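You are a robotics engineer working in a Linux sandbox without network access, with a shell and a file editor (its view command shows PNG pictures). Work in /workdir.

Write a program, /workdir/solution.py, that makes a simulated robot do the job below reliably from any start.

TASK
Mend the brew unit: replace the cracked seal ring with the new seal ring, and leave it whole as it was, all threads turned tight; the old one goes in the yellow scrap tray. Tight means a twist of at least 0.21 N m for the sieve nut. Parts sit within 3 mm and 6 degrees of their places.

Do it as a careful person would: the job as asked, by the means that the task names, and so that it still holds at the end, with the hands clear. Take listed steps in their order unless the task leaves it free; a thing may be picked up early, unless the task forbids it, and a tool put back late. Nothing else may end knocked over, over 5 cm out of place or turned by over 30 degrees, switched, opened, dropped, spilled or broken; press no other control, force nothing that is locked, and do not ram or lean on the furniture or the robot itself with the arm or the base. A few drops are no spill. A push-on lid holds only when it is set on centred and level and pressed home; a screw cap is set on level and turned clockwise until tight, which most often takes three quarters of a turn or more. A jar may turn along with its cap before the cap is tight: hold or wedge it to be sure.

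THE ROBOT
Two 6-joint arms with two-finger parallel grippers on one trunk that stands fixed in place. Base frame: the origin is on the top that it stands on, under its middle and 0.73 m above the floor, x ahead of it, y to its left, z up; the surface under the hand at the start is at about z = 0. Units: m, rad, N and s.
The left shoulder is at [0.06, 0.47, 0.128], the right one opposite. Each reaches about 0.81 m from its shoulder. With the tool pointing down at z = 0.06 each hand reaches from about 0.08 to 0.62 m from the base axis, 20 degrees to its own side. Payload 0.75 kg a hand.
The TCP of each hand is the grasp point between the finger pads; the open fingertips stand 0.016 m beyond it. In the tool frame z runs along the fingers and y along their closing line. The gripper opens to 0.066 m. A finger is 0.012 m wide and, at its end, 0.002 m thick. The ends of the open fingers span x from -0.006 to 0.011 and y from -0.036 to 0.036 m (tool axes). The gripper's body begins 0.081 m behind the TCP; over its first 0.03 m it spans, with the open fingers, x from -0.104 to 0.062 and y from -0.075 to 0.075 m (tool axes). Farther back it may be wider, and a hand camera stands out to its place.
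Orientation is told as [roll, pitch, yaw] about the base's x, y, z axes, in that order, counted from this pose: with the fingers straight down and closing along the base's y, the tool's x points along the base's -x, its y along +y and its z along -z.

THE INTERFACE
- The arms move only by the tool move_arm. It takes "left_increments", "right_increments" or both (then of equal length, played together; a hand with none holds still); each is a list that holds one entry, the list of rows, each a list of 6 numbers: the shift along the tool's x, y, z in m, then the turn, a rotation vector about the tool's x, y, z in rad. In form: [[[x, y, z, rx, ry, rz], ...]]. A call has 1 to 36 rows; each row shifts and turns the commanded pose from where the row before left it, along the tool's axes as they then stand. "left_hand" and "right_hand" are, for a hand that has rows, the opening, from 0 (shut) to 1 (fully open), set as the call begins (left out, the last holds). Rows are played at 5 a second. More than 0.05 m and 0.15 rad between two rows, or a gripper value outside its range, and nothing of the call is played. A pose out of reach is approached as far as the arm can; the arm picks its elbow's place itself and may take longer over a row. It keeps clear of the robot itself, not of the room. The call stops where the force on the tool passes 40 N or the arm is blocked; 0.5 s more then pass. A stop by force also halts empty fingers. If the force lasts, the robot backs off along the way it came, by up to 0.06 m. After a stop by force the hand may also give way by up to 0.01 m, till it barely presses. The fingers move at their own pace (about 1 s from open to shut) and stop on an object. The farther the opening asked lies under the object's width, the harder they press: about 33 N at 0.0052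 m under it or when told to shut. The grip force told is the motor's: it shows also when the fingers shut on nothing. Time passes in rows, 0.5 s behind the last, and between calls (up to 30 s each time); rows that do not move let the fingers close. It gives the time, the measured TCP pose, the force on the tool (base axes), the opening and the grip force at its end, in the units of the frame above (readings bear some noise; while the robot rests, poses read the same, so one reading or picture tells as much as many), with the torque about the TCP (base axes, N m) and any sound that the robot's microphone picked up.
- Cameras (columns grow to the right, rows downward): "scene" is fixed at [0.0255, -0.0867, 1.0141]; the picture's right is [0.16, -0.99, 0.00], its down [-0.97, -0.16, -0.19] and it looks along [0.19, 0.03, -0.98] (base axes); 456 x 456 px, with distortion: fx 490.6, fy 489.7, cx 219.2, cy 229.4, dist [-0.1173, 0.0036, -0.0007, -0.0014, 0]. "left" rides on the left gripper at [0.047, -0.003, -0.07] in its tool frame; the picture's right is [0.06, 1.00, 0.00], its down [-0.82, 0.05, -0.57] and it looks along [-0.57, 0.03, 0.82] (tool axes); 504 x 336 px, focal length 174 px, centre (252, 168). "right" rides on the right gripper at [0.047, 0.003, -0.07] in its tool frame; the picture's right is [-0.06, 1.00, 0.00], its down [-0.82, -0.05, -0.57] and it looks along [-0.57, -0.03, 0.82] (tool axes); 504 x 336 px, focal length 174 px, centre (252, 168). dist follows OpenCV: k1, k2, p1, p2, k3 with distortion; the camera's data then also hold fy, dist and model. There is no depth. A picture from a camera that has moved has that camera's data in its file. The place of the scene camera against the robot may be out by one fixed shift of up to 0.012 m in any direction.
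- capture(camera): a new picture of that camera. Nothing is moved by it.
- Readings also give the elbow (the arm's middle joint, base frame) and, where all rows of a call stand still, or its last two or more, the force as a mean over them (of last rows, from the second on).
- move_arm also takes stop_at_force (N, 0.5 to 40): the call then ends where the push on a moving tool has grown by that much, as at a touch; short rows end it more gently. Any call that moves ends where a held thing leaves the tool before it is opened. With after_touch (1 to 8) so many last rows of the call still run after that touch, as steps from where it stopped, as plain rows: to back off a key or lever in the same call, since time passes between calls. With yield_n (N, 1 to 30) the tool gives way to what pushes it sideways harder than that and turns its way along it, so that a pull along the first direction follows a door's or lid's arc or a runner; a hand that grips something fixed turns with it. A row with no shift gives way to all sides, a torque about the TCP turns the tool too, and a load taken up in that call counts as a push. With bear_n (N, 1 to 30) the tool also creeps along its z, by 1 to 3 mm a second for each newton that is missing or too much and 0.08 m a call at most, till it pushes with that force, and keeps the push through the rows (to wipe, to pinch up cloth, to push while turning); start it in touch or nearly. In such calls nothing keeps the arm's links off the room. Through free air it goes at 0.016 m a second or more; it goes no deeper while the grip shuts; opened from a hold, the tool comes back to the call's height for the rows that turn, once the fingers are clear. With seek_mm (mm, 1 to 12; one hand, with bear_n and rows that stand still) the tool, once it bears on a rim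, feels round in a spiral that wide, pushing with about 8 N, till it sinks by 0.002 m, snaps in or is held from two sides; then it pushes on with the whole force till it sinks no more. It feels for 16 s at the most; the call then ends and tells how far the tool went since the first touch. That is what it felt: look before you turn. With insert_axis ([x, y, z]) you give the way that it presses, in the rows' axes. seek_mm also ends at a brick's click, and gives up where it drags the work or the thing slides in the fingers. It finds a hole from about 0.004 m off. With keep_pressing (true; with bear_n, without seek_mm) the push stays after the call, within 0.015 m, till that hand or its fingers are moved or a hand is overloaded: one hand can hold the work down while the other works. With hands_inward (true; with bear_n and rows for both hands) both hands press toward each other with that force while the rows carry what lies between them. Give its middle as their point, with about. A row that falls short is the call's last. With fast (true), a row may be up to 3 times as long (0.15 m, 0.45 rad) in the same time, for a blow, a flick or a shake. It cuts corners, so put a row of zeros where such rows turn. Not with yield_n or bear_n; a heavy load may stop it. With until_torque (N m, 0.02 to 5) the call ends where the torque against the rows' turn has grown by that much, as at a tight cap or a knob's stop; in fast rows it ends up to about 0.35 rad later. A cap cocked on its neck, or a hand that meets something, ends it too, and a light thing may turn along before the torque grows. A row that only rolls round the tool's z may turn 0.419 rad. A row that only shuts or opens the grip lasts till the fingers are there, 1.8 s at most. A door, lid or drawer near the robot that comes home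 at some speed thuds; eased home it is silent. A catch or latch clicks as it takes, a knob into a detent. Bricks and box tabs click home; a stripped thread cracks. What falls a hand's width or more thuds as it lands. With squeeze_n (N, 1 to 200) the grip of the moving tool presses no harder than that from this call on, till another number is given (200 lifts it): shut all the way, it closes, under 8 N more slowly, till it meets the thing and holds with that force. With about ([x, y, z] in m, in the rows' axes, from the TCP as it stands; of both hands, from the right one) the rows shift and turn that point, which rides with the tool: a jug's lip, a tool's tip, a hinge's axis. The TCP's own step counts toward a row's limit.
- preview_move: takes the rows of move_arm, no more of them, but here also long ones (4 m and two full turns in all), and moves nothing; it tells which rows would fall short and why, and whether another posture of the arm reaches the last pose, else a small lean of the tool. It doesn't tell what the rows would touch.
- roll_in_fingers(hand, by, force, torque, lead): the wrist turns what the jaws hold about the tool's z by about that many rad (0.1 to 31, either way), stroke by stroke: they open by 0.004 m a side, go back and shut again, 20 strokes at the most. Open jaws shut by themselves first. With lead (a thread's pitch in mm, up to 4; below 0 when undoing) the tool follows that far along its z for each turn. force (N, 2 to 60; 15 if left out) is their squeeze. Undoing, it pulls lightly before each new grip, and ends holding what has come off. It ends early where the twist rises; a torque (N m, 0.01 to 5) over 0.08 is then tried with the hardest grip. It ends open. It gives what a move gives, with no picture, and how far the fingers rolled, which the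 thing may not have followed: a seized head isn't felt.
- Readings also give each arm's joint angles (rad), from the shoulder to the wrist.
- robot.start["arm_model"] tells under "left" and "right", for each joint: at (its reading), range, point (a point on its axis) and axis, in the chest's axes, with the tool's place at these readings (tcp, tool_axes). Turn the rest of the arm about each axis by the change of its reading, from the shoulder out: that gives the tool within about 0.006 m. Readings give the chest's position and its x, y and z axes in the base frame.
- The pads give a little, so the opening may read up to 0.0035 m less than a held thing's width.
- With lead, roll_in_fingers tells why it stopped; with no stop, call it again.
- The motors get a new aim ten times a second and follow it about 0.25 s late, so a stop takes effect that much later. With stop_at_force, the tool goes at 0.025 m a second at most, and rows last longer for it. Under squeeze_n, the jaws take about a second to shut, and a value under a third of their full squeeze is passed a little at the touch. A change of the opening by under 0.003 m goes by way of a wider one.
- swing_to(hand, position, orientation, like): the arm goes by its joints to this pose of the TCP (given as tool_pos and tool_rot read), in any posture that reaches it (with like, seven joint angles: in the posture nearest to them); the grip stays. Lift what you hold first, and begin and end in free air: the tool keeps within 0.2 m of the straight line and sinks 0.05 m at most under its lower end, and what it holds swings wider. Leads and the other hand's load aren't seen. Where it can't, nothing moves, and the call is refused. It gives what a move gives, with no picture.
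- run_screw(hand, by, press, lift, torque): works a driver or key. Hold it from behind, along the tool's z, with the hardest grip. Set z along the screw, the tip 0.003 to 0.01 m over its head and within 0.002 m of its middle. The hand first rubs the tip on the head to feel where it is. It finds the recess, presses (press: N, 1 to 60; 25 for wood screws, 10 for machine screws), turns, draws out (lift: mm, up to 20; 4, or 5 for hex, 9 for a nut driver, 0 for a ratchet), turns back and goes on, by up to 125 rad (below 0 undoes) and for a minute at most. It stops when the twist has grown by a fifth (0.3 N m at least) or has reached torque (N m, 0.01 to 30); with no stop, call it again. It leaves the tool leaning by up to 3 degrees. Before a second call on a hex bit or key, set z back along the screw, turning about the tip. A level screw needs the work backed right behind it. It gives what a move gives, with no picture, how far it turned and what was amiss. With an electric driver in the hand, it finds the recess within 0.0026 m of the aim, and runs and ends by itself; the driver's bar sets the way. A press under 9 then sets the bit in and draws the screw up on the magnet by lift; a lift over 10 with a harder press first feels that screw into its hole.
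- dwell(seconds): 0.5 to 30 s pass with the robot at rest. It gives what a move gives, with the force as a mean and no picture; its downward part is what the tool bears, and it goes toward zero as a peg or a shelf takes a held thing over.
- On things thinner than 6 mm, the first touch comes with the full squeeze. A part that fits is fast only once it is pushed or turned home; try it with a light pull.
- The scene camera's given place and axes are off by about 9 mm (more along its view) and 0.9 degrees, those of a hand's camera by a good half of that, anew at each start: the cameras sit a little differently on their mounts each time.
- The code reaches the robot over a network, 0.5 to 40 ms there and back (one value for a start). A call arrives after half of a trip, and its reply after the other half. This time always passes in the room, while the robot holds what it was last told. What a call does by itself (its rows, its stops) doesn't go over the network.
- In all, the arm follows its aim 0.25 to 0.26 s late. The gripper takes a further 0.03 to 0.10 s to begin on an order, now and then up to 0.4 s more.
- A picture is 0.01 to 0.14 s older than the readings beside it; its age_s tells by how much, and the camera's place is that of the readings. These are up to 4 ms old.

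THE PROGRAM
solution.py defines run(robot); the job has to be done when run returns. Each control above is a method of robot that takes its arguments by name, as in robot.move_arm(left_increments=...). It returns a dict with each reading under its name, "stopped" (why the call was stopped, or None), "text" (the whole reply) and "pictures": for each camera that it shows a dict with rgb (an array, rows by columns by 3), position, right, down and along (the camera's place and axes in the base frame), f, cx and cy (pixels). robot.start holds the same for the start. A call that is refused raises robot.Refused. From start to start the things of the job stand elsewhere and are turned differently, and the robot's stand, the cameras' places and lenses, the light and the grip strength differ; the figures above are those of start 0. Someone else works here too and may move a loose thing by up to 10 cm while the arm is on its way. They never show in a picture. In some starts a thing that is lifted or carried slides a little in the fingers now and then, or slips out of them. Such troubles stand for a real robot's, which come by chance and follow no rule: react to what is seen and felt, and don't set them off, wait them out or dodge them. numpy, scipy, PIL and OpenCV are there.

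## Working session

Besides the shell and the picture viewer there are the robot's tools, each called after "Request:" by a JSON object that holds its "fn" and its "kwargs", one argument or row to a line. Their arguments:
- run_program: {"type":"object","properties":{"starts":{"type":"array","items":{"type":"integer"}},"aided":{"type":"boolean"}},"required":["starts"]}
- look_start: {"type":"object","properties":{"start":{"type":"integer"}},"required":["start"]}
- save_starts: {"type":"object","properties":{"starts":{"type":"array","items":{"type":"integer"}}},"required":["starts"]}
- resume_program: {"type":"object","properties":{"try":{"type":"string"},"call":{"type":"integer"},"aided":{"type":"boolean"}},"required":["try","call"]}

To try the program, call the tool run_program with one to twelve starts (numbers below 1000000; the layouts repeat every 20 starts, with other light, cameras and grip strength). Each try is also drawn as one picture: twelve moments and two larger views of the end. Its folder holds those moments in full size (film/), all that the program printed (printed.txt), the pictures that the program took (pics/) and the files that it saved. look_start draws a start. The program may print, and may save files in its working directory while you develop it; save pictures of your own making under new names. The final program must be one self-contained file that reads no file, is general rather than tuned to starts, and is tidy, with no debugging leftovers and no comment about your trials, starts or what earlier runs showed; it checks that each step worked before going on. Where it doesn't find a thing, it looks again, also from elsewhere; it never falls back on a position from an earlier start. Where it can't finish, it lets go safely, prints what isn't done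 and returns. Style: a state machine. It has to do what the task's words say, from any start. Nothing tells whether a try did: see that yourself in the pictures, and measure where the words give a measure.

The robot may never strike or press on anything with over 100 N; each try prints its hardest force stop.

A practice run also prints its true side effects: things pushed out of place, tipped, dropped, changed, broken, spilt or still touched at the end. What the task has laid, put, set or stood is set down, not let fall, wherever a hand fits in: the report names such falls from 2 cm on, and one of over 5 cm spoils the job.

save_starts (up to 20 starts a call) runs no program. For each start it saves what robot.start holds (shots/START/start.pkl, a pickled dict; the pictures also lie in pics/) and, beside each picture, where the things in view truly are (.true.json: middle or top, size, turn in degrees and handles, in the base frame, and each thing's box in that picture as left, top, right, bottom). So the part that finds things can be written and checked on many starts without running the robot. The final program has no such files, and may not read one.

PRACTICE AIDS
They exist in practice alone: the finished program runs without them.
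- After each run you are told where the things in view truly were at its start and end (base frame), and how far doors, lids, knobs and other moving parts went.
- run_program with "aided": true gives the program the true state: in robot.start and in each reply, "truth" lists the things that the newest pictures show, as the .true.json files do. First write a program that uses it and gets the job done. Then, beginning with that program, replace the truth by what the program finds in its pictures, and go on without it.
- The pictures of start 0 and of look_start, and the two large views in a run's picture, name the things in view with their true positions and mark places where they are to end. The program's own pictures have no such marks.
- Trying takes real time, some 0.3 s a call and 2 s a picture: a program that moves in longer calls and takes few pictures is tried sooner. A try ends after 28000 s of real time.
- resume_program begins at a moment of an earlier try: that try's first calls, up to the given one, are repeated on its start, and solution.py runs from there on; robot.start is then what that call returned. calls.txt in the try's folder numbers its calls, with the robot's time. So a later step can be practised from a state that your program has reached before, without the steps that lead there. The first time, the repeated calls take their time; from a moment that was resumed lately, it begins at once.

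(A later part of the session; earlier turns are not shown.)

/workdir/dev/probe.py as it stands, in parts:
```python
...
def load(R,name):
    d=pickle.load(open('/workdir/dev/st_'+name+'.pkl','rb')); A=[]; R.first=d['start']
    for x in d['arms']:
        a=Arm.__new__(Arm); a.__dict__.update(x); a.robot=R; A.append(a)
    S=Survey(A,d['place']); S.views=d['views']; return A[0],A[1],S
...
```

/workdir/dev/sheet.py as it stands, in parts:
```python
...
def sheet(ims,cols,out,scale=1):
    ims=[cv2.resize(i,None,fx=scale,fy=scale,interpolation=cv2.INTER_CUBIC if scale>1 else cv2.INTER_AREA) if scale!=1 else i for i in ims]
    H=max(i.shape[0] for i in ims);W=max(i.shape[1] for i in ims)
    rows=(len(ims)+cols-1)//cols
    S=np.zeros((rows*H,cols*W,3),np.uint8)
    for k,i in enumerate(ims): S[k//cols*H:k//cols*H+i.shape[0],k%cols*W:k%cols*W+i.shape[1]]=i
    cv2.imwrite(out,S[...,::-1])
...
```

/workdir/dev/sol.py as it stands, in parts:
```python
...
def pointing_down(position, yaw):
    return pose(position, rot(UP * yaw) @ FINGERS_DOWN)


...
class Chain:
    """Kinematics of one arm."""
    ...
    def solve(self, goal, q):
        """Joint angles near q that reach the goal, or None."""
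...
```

```bash
cd /workdir/dev; cat > t12.py <<'EOF'
from off import *
import glob
ims=[]
for i in range(20):
    d=pickle.load(open(f'/workdir/shots/{i}/start.pkl','rb'))
    print(i,*[f"{np.array(d[h+'_tool_pos'])} {np.array(d[h+'_tool_rot'])} {np.array(d[h+'_joint angles'])[Chain.JOINTS]}" for h in ('left','right')])
    st,log=pickle.load(open(glob.glob(f'../runs/02[01]_start{i}/log.pkl')[0],'rb'))
    ims.append(lab(log[2]['pic']['rgb'] if len(log)>2 else d['pictures']['scene']['rgb'],str(i)))
sheet(ims,5,'/workdir/v/s.png',.75)
ch=Chain(d['arm_model']['left'],d['chest position'])
for z in (.02,.06,.1,.14,.17,.2,.24,.28,.32):
    ok=[r for r in np.arange(.05,.7,.005) if ch.solve(pointing_down([.06+r,.47,z],0),np.array([0,0,1.3,0,1.7,0])) is not None]; print(z,min(ok),max(ok))
EOF
python3 t12.py
```

```text
0 [0.27 0.09 0.28] [ 0.01  0.01 -0.01] [1.06 0.3  1.   0.   1.85 1.05] [ 0.3  -0.19  0.28] [-0.01  0.01  0.01] [0.87 0.07 1.32 0.   1.76 0.86]
1 [0.3  0.18 0.3 ] [ 0.01  0.01 -0.  ] [0.87 0.1  1.21 0.   1.85 0.87] [ 0.28 -0.08  0.27] [-0.01  0.01  0.01] [1.06 0.37 0.91 0.   1.89 1.06]
2 [0.3  0.19 0.28] [ 0.01  0.01 -0.  ] [0.86 0.04 1.37 0.   1.75 0.86] [ 0.28 -0.07  0.27] [-0.01  0.01  0.01] [1.07 0.41 0.85 0.   1.91 1.06]
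3 [0.27 0.11 0.31] [ 0.01  0.01 -0.  ] [1.05 0.29 0.91 0.   1.96 1.04] [ 0.32 -0.15  0.28] [-0.01  0.01  0.01] [0.89 0.22 1.12 0.   1.81 0.89]
4 [0.33 0.12 0.27] [ 0.01  0.01 -0.01] [0.91 0.36 0.92 0.   1.88 0.91] [ 0.32 -0.15  0.28] [-0.01  0.01  0.01] [0.89 0.23 1.12 0.   1.81 0.89]
5 [0.4  0.47 0.3 ] [ 0.    0.01 -0.  ] [ 0.   -0.04  1.37 -0.    1.82 -0.  ] [ 0.32 -0.27  0.31] [-0.01  0.01  0.  ] [ 0.65 -0.08  1.4  -0.    1.84  0.65]
6 [0.36 0.32 0.28] [ 0.01  0.01 -0.  ] [ 0.46 -0.05  1.47 -0.    1.74  0.46] [ 0.28 -0.07  0.27] [-0.01  0.01  0.  ] [1.07 0.43 0.81 0.   1.92 1.06]
7 [0.34 0.25 0.28] [ 0.01  0.01 -0.  ] [0.68 0.01 1.4  0.   1.74 0.68] [ 0.3  -0.47  0.33] [-0.    0.01  0.  ] [ 0.   -0.33  1.59 -0.    1.9  -0.  ]
8 [0.29 0.2  0.28] [ 0.01  0.01 -0.  ] [0.86 0.03 1.38 0.   1.75 0.86] [ 0.33 -0.12  0.28] [-0.01  0.01  0.01] [0.91 0.34 0.95 0.   1.87 0.9 ]
9 [0.33 0.25 0.28] [ 0.01  0.01 -0.  ] [ 0.67 -0.01  1.42  0.    1.74  0.67] [ 0.29 -0.03  0.28] [-0.01  0.01  0.  ] [1.09 0.68 0.37 0.   2.11 1.09]
10 [0.28 0.07 0.27] [ 0.02  0.01 -0.  ] [1.07 0.43 0.81 0.   1.92 1.06] [ 0.29 -0.2   0.28] [-0.01  0.01  0.01] [ 0.86 -0.01  1.42  0.    1.74  0.85]
11 [0.29 0.2  0.28] [ 0.01  0.01 -0.  ] [0.86 0.01 1.4  0.   1.75 0.86] [ 0.27 -0.09  0.28] [-0.01  0.01  0.01] [1.06 0.32 0.97 0.   1.86 1.05]
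12 [0.32 0.27 0.3 ] [0.01 0.01 0.  ] [ 0.66 -0.07  1.4   0.    1.83  0.66] [ 0.28 -0.06  0.27] [-0.01  0.01  0.  ] [1.07 0.48 0.73 0.   1.95 1.07]
13 [0.4  0.47 0.27] [0.   0.01 0.  ] [ 0.   -0.06  1.5  -0.    1.72  0.  ] [ 0.36 -0.3   0.28] [-0.01  0.01  0.  ] [ 0.51 -0.03  1.45  0.    1.74  0.51]
14 [0.29 0.2  0.28] [ 0.01  0.01 -0.  ] [0.86 0.02 1.39 0.   1.75 0.86] [ 0.29 -0.05  0.27] [-0.02  0.01  0.  ] [1.08 0.56 0.59 0.   2.01 1.08]
15 [0.31 0.17 0.28] [ 0.01  0.01 -0.  ] [0.88 0.14 1.24 0.   1.78 0.87] [ 0.28 -0.06  0.28] [-0.01  0.01  0.01] [1.07 0.46 0.76 0.   1.94 1.07]
16 [0.32 0.14 0.28] [ 0.01  0.01 -0.  ] [0.9  0.27 1.06 0.   1.83 0.89] [ 0.28 -0.08  0.27] [-0.01  0.01  0.01] [1.06 0.35 0.93 0.   1.88 1.05]
17 [0.31 0.18 0.28] [ 0.01  0.01 -0.  ] [0.87 0.11 1.27 0.   1.77 0.87] [ 0.33 -0.13  0.27] [-0.01  0.01  0.01] [0.9  0.31 1.   0.   1.85 0.9 ]
18 [0.32 0.15 0.28] [ 0.01  0.01 -0.  ] [0.89 0.21 1.15 0.   1.81 0.88] [ 0.28 -0.08  0.28] [-0.01  0.01  0.01] [1.06 0.34 0.94 0.   1.87 1.05]
19 [0.28 0.07 0.27] [ 0.01  0.01 -0.01] [1.07 0.43 0.8  0.   1.92 1.06] [ 0.3  -0.19  0.28] [-0.01  0.01  0.  ] [0.87 0.06 1.34 0.   1.76 0.86]
0.02 0.05 0.5949999999999998
0.06 0.05 0.5899999999999997
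0.1 0.05 0.5799999999999997
0.14 0.05 0.5649999999999998
0.17 0.05 0.5549999999999998
0.2 0.05 0.5399999999999998
0.24 0.05 0.5149999999999998
0.28 0.05 0.48999999999999977
0.32 0.05 0.4549999999999998
```

View /workdir/v/s.png

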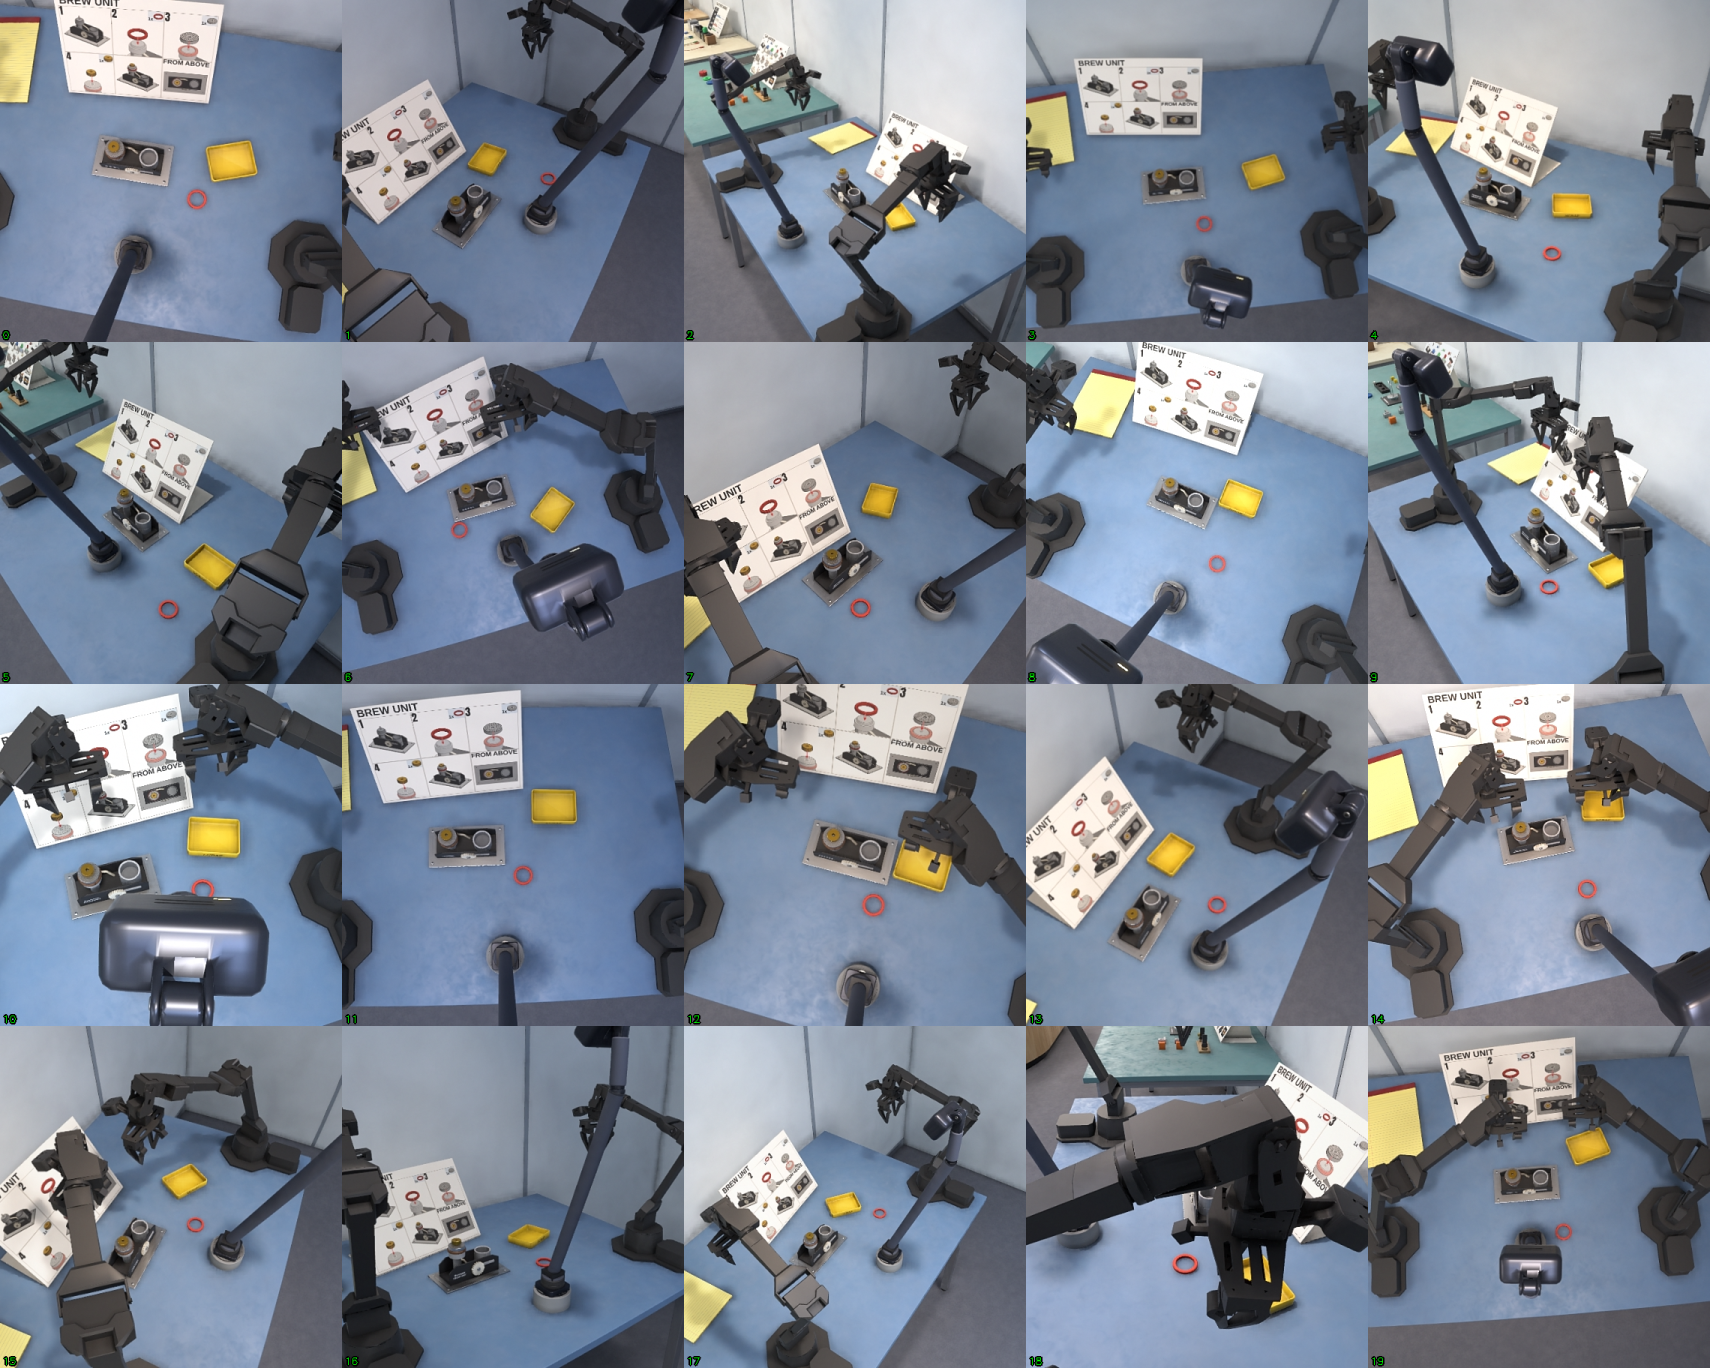

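```bash
cd /workdir && ls && ls src dev && cat src/a_geom.py src/b_edges.py
```

```text
dev
pics
runs
shots
solution.py
src
start0
v
dev:
M.pkl
__pycache__
base.py
build.py
crop.py
edge0.py
harness.py
mounts.pkl
off.py
plot.py
probe.py
sheet.py
sol.py
st_bare.pkl
st_nut.pkl
st_nuton.pkl
st_snug.pkl
t1.py
t10.py
t11.py
t12.py
t2.py
t3.py
t4.py
t5.py
t6.py
t7.py
t8.py
t9.py
views.pkl

src:
a_geom.py
b_edges.py
c_things.py
d_arm.py
"""Replace the seal ring of the brew unit.

The left hand takes the stack apart and builds it up again; the right hand serves the
scrap tray and fetches what the left cannot reach. The arms' readings are off, so every
grasp and every fit is guided by edges measured in the hand cameras.
"""
import itertools

import cv2
import numpy as np
from scipy.optimize import least_squares
from scipy.spatial.transform import Rotation


# ---------------------------------------------------------------- geometry

UP = np.array([0.0, 0.0, 1.0])
FINGERS_DOWN = np.diag([-1.0, 1.0, -1.0])


def rot(vector):
    return cv2.Rodrigues(np.asarray(vector, float))[0]


def unrot(matrix):
    return Rotation.from_matrix(matrix).as_rotvec()


def pose(position=(0, 0, 0), axes=np.eye(3)):
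    frame = np.eye(4)
    frame[:3, :3] = axes
    frame[:3, 3] = position
    return frame


def twist(x):
    return pose(x[:3], rot(x[3:6]))


def untwist(frame):
    return np.r_[frame[:3, 3], unrot(frame[:3, :3])]


def inv(frame):
    return pose(-frame[:3, :3].T @ frame[:3, 3], frame[:3, :3].T)


def apply(frame, points):
    return np.asarray(points) @ frame[:3, :3].T + frame[:3, 3]


def gap(frame, goal):
    """Shift and turn, in base axes, that lead from one pose to another."""
    return np.r_[goal[:3, 3] - frame[:3, 3], unrot(goal[:3, :3] @ frame[:3, :3].T)]


def pointing_down(position, yaw):
    return pose(position, rot(UP * yaw) @ FINGERS_DOWN)


def yaw_of(tool):
    return np.arctan2(-tool[0, 1], tool[1, 1])


def raised(frame, height):
    return pose(UP * height) @ frame


def at_height(frame, z):
    return raised(frame, z - frame[2, 3])


def norm(vectors):
    return np.linalg.norm(vectors, axis=-1)


def wrap(angle):
    return (angle + np.pi) % (2 * np.pi) - np.pi


class Chain:
    """Kinematics of one arm."""

    JOINTS = [0, 1, 3, 4, 5, 6]

    def __init__(self, model, chest):
        self.at, self.limits, self.points, self.axes = (
            np.array(model[key], float)[self.JOINTS] for key in ("at", "range", "point", "axis"))
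        self.axes /= norm(self.axes)[:, None]
        self.points += chest
        left, _, right = np.linalg.svd(np.array(model["tool_axes"]).T)
        self.tool = pose(np.add(model["tcp"], chest), left @ right)
        self.shoulder = self.points[1]

    def links(self, q):
        """The tool's pose, and each joint's axis and a point on it."""
        frame, axes, points = np.eye(4), [], []
        for axis, point, turn in zip(self.axes, self.points, q - self.at):
            axes.append(frame[:3, :3] @ axis)
            points.append(apply(frame, point))
            turned = rot(axis * turn)
            frame = frame @ pose(point - turned @ point, turned)
        return frame @ self.tool, np.array(axes), np.array(points)

    def forward(self, q):
        return self.links(q)[0]

    def solve(self, goal, q):
        """Joint angles near q that reach the goal, or None."""
        for _ in range(30):
            tool, axes, points = self.links(q)
            error = gap(tool, goal)
            if np.abs(error).max() < 1e-5:
                return q
            jac = np.vstack([np.cross(axes, tool[:3, 3] - points).T, axes.T])
            step = jac.T @ np.linalg.solve(jac @ jac.T + 1e-5 * np.eye(6), error)
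            q = np.clip(q + step * min(1.0, 0.4 / np.abs(step).max()), *self.limits.T)
        return None


# ---------------------------------------------------------------- edges in pictures

def segment(start, end, count):
    """Points on a straight edge: rows of position and tangent."""
    start, end = np.array(start, float), np.array(end, float)
    along = (np.arange(count)[:, None] + 0.5) / count
    return np.c_[start + along * (end - start), np.tile((end - start) / norm(end - start), (count, 1))]


def circle(radius, z, count=48, centre=(0.0, 0.0)):
    angle = np.arange(count) * 2 * np.pi / count
    cos, sin = np.cos(angle), np.sin(angle)
    return np.c_[centre[0] + radius * cos, centre[1] + radius * sin, z + 0 * cos, -sin, cos, 0 * cos]


def turned_edges(rims, eye):
    """Edges of a round thing. A rim is its radius, its height and the half that shows: near, far or both."""
    edges = []
    for radius, z, half in rims:
        rim = circle(radius, z, int(np.clip(radius / 0.0004, 16, 56)))
        facing = (rim[:, :2] @ eye[:2] / radius - radius) / norm(eye - UP * z)
        edges.append(rim[{"near": facing > 0.03, "far": facing < 0.0, "both": np.isfinite(facing)}[half]])
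    return np.vstack(edges)


def finger_corners(width, side):
    """One finger's outline in tool axes: back of the upper edge, the tip's corners, back of the lower edge."""
    corners = np.array([[0.0154, 0.0179, -0.02], [0.008, 0.0018, 0.0169], [0.008, 0.0, 0.0169],
                        [-0.00175, 0.0, 0.0169], [-0.02265, 0.0059, -0.04]])
    return (corners + [0, width / 2, 0]) * [1, side, 1]


def finger_edges(width):
    edges = []
    for side in (-1, 1):
        a, b, c, d, e = finger_corners(width, side)
        edges.append(np.vstack([segment(a, b, 24), segment(c, d, 12), segment(d, e, 24)]) * [1, 1, 1, side, side, side])
    return np.vstack(edges)


class Picture:
    """A picture with its lens, and the pixels that the fingers leave free."""

    def __init__(self, data):
        self.rgb = np.asarray(data["rgb"])
        self.tones = np.sqrt(self.rgb.astype(np.float32) * 255)
        self.focal = np.array([data["f"], data.get("fy", data["f"])])
        self.centre = np.array([data["cx"], data["cy"]]) - 0.5
        self.radial = (data.get("dist") or [0.0, 0.0])[:2]
        left, _, right = np.linalg.svd(np.array([data["right"], data["down"], data["along"]]).T)
        self.camera = pose(data["position"], left @ right)
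        self.free = np.zeros(self.rgb.shape[:2], np.uint8)
        self.free[3:-3, 3:-3] = 1

    def pixels(self, points):
        """Where points, given in the camera's axes, show."""
        flat = points[..., :2] / np.maximum(points[..., 2:], 1e-3)
        r2 = np.minimum((flat ** 2).sum(-1, keepdims=True), 1.0)
        return flat * (1 + self.radial[0] * r2 + self.radial[1] * r2 ** 2) * self.focal + self.centre

    def sample(self, layer, pixels):
        at = np.clip(np.round(pixels), 0, np.array(layer.shape[1::-1]) - 1).astype(int)
        return layer[at[..., 1], at[..., 0]]

    def hide(self, outline):
        polygon = np.round(np.clip(outline, -2e4, 2e4)).astype(np.int32)
        cv2.fillPoly(self.free, [polygon], 0)
        cv2.polylines(self.free, [polygon], True, 0, 6)

    def hide_fingers(self, mount, width):
        for side in (-1, 1):
            a, b, c, d, e = self.pixels(apply(inv(mount), finger_corners(width, side)))
            self.hide(np.array([b + 20 * (a - b), b, c, d, d + 20 * (e - d)]))
            knuckle = self.pixels(apply(inv(mount), [0.0154, side * (width / 2 + 0.012), -0.02]))
            self.hide(knuckle + np.array([[0, -4], [side * 600, -4], [side * 600, 600], [0, 4]]))

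    def hide_part(self, part, frame):
        rims = np.vstack([circle(part.radius, z) for z in (0, part.height)])[:, :3]
        self.hide(cv2.convexHull(self.pixels(apply(frame, rims)).astype(np.float32))[:, 0])

    def trace(self, frame, edges):
        """Pixels and normals of edge points whose frame is given in the camera's axes."""
        at = self.pixels(apply(frame, edges[:, :3]))
        along = self.pixels(apply(frame, edges[:, :3] + 1e-4 * edges[:, 3:])) - at
        along /= norm(along)[:, None] + 1e-12
        return at, np.c_[-along[:, 1], along[:, 0]]

    def slopes(self, blur):
        soft = cv2.GaussianBlur(self.tones, (0, 0), blur)
        return np.stack([cv2.Sobel(soft, -1, 1, 0), cv2.Sobel(soft, -1, 0, 1)], -1) / 8

    def nearest_edges(self, at, normals, reach):
        """How far along each normal the nearest clear edge lies, and whether there is one."""
        steps = np.arange(-reach - 1, reach + 1.01, 0.25)
        grid = (at[:, None] + steps[:, None] * normals[:, None]).astype(np.float32)
        along = (normals[:, None, ::-1] * [1, -1]).astype(np.float32)
        profile = np.mean([cv2.remap(self.tones, grid + shift * along, None, cv2.INTER_CUBIC, None, cv2.BORDER_REPLICATE)
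                           for shift in (-1, 0, 1)], axis=0)
        change = norm(profile[:, 4:] - profile[:, :-4])
        before, here, after, steps = change[:, :-2], change[:, 1:-1], change[:, 2:], steps[3:-3]
        score = here * (here >= before) * (here > after) * np.exp(-0.5 * (steps / reach) ** 2)
        best = np.arange(len(at)), score.argmax(1)
        bend = np.minimum(before[best] - 2 * here[best] + after[best], -1e-6)
        return steps[best[1]] + 0.125 * (before[best] - after[best]) / bend, score[best] > 6

    def fit(self, edges_from, frame_of, spread, reaches=(4, 3, 2, 2), start=None):
        """Move a thing until its edges lie on the picture's.

        frame_of(x) gives its frame in the camera's axes, spread is how far x may be from zero,
        and edges_from(eye) gives the edges that show from a place in the thing's own frame.
        """
        x = np.zeros(len(spread)) if start is None else np.array(start, float)
        prior = np.diag(1 / np.square(spread))
        for reach in reaches:
            edges = edges_from(inv(frame_of(x))[:3, 3])
            at, normals = self.trace(frame_of(x), edges)
            shown = self.sample(self.free, at) > 0
            if shown.sum() < 12:
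                return Fit(frame_of(x), x, prior, 0, 0.0)
            points, at, normals = edges[shown, :3], at[shown], normals[shown]
            offsets, found = self.nearest_edges(at, normals, reach)
            jac = np.array([((self.pixels(apply(frame_of(x + 1e-5 * step), points)) - at) * normals).sum(1)
                            for step in np.eye(len(x))]).T / 1e-5
            left = offsets
            for scale in (0.8, 0.5, 0.35, 0.3):
                weight = 4 * found / (1 + (left / (scale * reach)) ** 2) ** 2
                info = jac.T @ (jac * weight[:, None]) + prior
                step = np.linalg.solve(info, jac.T @ (weight * offsets) - prior @ x)
                left = offsets - jac @ step
            x = x + step
        hits = found & (np.abs(left) < 0.7)
        return Fit(frame_of(x), x, info, int(hits.sum()), hits.mean())


class Fit:
    """A fitted frame, in the camera's axes, with how many and what share of its edge points were met."""

    def __init__(self, frame, x, info, hits, share):
        self.frame, self.x, self.info, self.hits, self.share = frame, x, info, hits, share


def find_mount(picture, given, width):
    """The hand camera's true place in tool axes, from where the dark fingers show."""
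    edges = finger_edges(width)
    _, normals = picture.trace(inv(given), edges)
    shifts = np.array(list(itertools.product(np.arange(-0.026, 0.0261, 0.002), repeat=3)))
    at = picture.pixels(apply(inv(given), edges[None, :, :3] - shifts[:, None]))
    slope = (picture.sample(picture.slopes(2.5).mean(2), at) * normals).sum(-1)
    score = np.abs(np.clip(slope, -8, 8).mean(1))
    fits = [picture.fit(lambda eye: edges, lambda x: inv(pose(given[:3, 3] + x[:3], rot(x[3:]) @ given[:3, :3])),
                        [0.005] * 3 + [0.004] * 3, (6, 4, 3, 2, 2), np.r_[shifts[k], 0, 0, 0])
            for k in np.argsort(-score)[:4]]
    best = max(fits, key=lambda fit: fit.hits)
    return inv(best.frame) if best.share > 0.6 else None
```

```bash
cd /workdir && cat src/c_things.py src/d_arm.py
```

```text
# ---------------------------------------------------------------- the things

# The unit's frame lies on the table under the stud, its y pointing away from the brew chamber.
PLATE = np.array([[-0.0599, -0.1507], [0.0599, -0.1507], [0.0599, 0.0694], [-0.0599, 0.0694]])
PLATE_TOP = 0.004
CHAMBER = (0.0, -0.0884)
HOUSING = np.array([[-0.04, -0.13, 0.0], [0.04, 0.047, 0.066]])
PISTON = np.array([[-0.024, -0.024, 0.07], [0.024, 0.024, 0.105]])


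def behind(box, eye, edges):
    """Which edge points a box hides from the eye."""
    rays = edges[:, :3] - eye
    cuts = (box[:, None] - eye) / np.where(np.abs(rays) < 1e-9, 1e-9, rays)
    enters, leaves = cuts.min(0).max(1), cuts.max(0).min(1)
    return (enters < leaves) & (enters < 1) & (leaves > 0)


def unit_edges(eye):
    corners = np.c_[PLATE, [PLATE_TOP] * 4]
    edges = np.vstack([segment(a, b, int(norm(b - a) / 0.005)) for a, b in zip(corners, np.roll(corners, -1, 0))]
                      + [circle(0.0253, 0.0689, 36, CHAMBER), circle(0.0209, 0.0689, 36, CHAMBER)])
    return edges[~behind(HOUSING, eye, edges) & ~behind(PISTON, eye, edges)]


def search_unit(picture, guess, edges_from, span=0.06, turn=0.2):
    """Fit the unit in a picture from a rough guess of its frame."""
    slopes = picture.slopes(1.5) * picture.free[..., None, None]
    edges = edges_from(inv(guess)[:3, 3])
    steps = np.arange(-span, span, 0.004)
    shifts = np.array(list(itertools.product(steps, steps, (-0.02, -0.007, 0.007, 0.02))))
    starts = []
    for yaw in np.arange(-turn, turn + 1e-3, 0.04):
        turned = pose(axes=rot(UP * yaw))
        _, normals = picture.trace(guess @ turned, edges)
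        at = picture.pixels(apply(guess, apply(turned, edges[:, :3])[None] + shifts[:, None]))
        score = np.minimum(norm(np.einsum("spcd,pd->spc", picture.sample(slopes, at), normals)), 8).mean(1)
        starts += [(score[k], np.r_[shifts[k], 0, 0, yaw]) for k in np.argsort(-score)[:3]]
    starts.sort(key=lambda start: -start[0])
    fits = [picture.fit(edges_from, lambda x: guess @ twist(x), [0.03] * 3 + [0.08] * 3, (6, 5, 4, 3, 2, 2), x0)
            for _, x0 in starts[:10]]
    return max(fits, key=lambda fit: fit.hits)


class Part:
    """A round part. Its frame lies in the middle of its underside."""

    def __init__(self, name, radius, height, seat, grasp, rims):
        self.name, self.radius, self.height, self.rims = name, radius, height, rims
        self.seat = seat      # height of its underside in the unit
        self.grasp = grasp    # height of the TCP over its underside when it is held

    def edges(self, eye):
        return turned_edges(self.rims, eye)


RING_RIMS = [(0.027, 0.0064, "far"), (0.027, 0.0015, "near"), (0.0207, 0.007, "near"), (0.0207, 0.0005, "far")]
OLD_RING = Part("cracked ring", 0.027, 0.008, 0.092, 0.019, RING_RIMS)
NEW_RING = Part("new ring", 0.027, 0.008, 0.092, 0.019, RING_RIMS)
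SIEVE = Part("sieve", 0.0246, 0.01, 0.1, 0.0198,
             [(0.0245, 0.0094, "far"), (0.0245, 0.0082, "near"), (0.0245, 0.0, "near"), (0.0035, 0.0086, "both")])
NUT = Part("nut", 0.014, 0.016, 0.11, 0.0215,
           [(0.014, 0.0151, "both"), (0.014, 0.0053, "near"), (0.0033, 0.0154, "both")])
PISTON_RIMS = [(0.02425, 0.092, "both"), (0.02425, 0.0755, "near"), (0.01955, 0.0988, "both")]


def search_part(picture, part, guess, span, rise, tilts=(0.0,), lean=0.006):
    """Fit a part in a picture from a guess of its frame; tilts are turns about that frame's y to try."""
    slopes = picture.slopes(1.0) * picture.free[..., None, None]
    pitch = 1.3 * norm(guess[:3, 3]) / picture.focal[0]
    flat, upright = (np.linspace(-s, s, 2 * int(s / p) + 1) for s, p in ((span, pitch), (rise, 2 * pitch)))
    shifts = np.array(list(itertools.product(flat, flat, upright if len(upright) > 1 else [0.0])))
    starts = []
    for tilt in tilts:
        turned = pose(axes=rot([0, tilt, 0]))
        edges = part.edges(inv(guess @ turned)[:3, 3])[::2]
        _, normals = picture.trace(guess @ turned, edges)
        at = picture.pixels(apply(guess, apply(turned, edges[:, :3])[None] + shifts[:, None]))
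        score = np.minimum(norm(np.einsum("spcd,pd->spc", picture.sample(slopes, at), normals)), 12).mean(1)
        starts += [(score[k], np.r_[shifts[k], 0, tilt, 0]) for k in np.argsort(-score)[:6]]
    starts.sort(key=lambda start: -start[0])
    spread = [span, span, rise, lean, max(lean, np.ptp(tilts) / 2), 1e-3]
    fits = [picture.fit(part.edges, lambda x: guess @ twist(x), spread, (3, 3, 2, 2), x0) for _, x0 in starts[:8]]
    return max(fits, key=lambda fit: fit.hits)


# ---------------------------------------------------------------- the arms

FULL_OPENING = 0.066
STILL = [0.0] * 6


class Trouble(Exception):
    """A step did not work."""


class Arm:
    """One arm with its camera. Poses are true ones: the joints' zero errors are taken out."""

    def __init__(self, robot, side):
        self.robot, self.side, self.reply = robot, side, robot.start
        self.chain = Chain(robot.start["arm_model"][side], robot.start["chest position"])
        self.zeros = np.zeros(6)
        self.lean = np.zeros(6)
        self.mount = None
        self.take(robot.start)
        self.aim = self.q
        self.roll_sign = -np.sign(self.chain.axes[5] @ self.chain.tool[:3, 2])

    def read(self, name):
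        return self.reply[f"{self.side}_{name}"]

    def take(self, reply):
        self.reply = reply
        told = pose(self.read("tool_pos"), Rotation.from_euler("xyz", self.read("tool_rot")).as_matrix() @ FINGERS_DOWN)
        joints = np.array(self.read("joint angles"))[Chain.JOINTS]
        solved = self.chain.solve(told, joints)
        self.joints = joints if solved is None else solved

    @property
    def q(self):
        return self.joints + self.zeros

    @property
    def tool(self):
        return self.chain.forward(self.q)

    def play(self, q):
        """How far each joint trails its command through friction."""
        reach = norm((self.chain.forward(q)[:3, 3] - self.chain.shoulder)[:2])
        return np.array([0.001, np.clip(0.026 * reach - 0.0015, 0.003, 0.014), 0.0045, 0.0008, 0.0005, 0.0])

    def send(self, rows, **options):
        for first in range(0, len(rows), 36):
            self.take(self.robot.move_arm(**{f"{self.side}_increments": [rows[first:first + 36]]}, **options))
            if self.reply["stopped"]:
                self.aim, self.lean = self.q, np.zeros(6)
                break

    def plan(self, goals, step):
        """Joint angles along straight lines from the present aim through the goals."""
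        q, path = self.aim, []
        start = self.chain.forward(q)
        for goal in goals:
            way = gap(start, goal)
            count = int(max(norm(way[:3]) / step, norm(way[3:]) / 0.11)) + 1
            for share in np.arange(1, count + 1) / count:
                q = self.chain.solve(pose(start[:3, 3] + share * way[:3], rot(share * way[3:]) @ start[:3, :3]), q)
                if q is None:
                    raise Trouble(f"the {self.side} arm does not reach")
                path.append(q)
            start = goal
        return path

    def move(self, *goals, step=0.035, rock=0.03, in_touch=False, **options):
        """Go through the goals, leading each joint by its friction.

        Rocking the wrist a little makes the arm take up small steps that it would else ignore.
        In touch with something, the move goes on from the last aim, not from the readings.
        """
        if not in_touch:
            self.aim = self.q
        path = self.plan(goals, step)
        path += path[-1:] * 2
        command = self.chain.forward(self.aim - self.zeros + self.lean * self.play(self.aim))
        rows = []
        for k, q in enumerate(path, 1 - len(path)):
            self.lean = np.clip(self.lean + (q - self.aim) / 0.001, -1, 1)
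            roll = rock * (-1) ** k * (k < 0 and norm(q - self.aim) < 0.06)
            following = self.chain.forward(q - self.zeros + self.lean * self.play(q)) @ pose(axes=rot(UP * roll))
            rows.append(untwist(inv(command) @ following).tolist())
            command, self.aim = following, q
        self.send(rows + [STILL], **options)

    def settle(self, goal, tolerance=0.0006, tries=4):
        for _ in range(tries):
            if norm(gap(self.tool, goal)[:3]) < tolerance:
                break
            self.move(goal)

    def roll(self, angle, rate=0.35, **options):
        """Turn the wrist alone; above zero is anticlockwise seen from above."""
        count = int(abs(angle) / rate) + 1
        self.aim = self.aim + [0, 0, 0, 0, 0, angle * self.roll_sign]
        self.send([[0.0] * 5 + [-angle / count]] * count + [STILL], **options)

    def grip(self, width, squeeze=200):
        self.send([STILL], squeeze_n=squeeze, **{f"{self.side}_hand": float(np.clip(width / FULL_OPENING, 0, 1))})

    def look(self):
        picture = Picture(self.robot.capture(camera=self.side)["pictures"][self.side])
        if self.mount is None:
            self.mount = find_mount(picture, inv(self.chain.forward(self.joints)) @ picture.camera, self.read("width"))
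        picture.camera = self.tool @ self.mount
        picture.hide_fingers(self.mount, self.read("width"))
        return picture


class Survey:
    """The unit's place and both arms' zero errors, fitted to all views of the unit."""

    def __init__(self, arms, place):
        self.arms, self.views = arms, []
        self.place = np.array(place, float)

    @property
    def unit(self):
        return pose([*self.place[:2], 0], rot(UP * self.place[2]))

    def add(self, arm, fit):
        tool = inv(fit.frame) @ inv(arm.mount)
        lever = np.eye(6)
        lever[:3, 3:] = np.cross(np.eye(3), tool[:3, 3])
        noise = np.linalg.inv(fit.info) * 4 + lever @ np.diag([0.0005] * 3 + [0.003] * 3) ** 2 @ lever.T
        self.views.append((self.arms.index(arm), arm.joints, arm.mount @ fit.frame,
                           np.linalg.cholesky(np.linalg.inv(noise)).T))

        def misfit(x):
            unit = pose([x[0], x[1], 0], rot(UP * x[2]))
            zeros = x[3:].reshape(2, 6)
            return np.concatenate([x[3:] / 0.05] + [
                weight @ untwist(inv(self.arms[k].chain.forward(joints + zeros[k]) @ seen) @ unit)
                for k, joints, seen, weight in self.views])

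        x = least_squares(misfit, np.r_[self.place, self.arms[0].zeros, self.arms[1].zeros], x_scale=0.01).x
        self.place, self.arms[0].zeros, self.arms[1].zeros = x[:3], x[3:9], x[9:]
```

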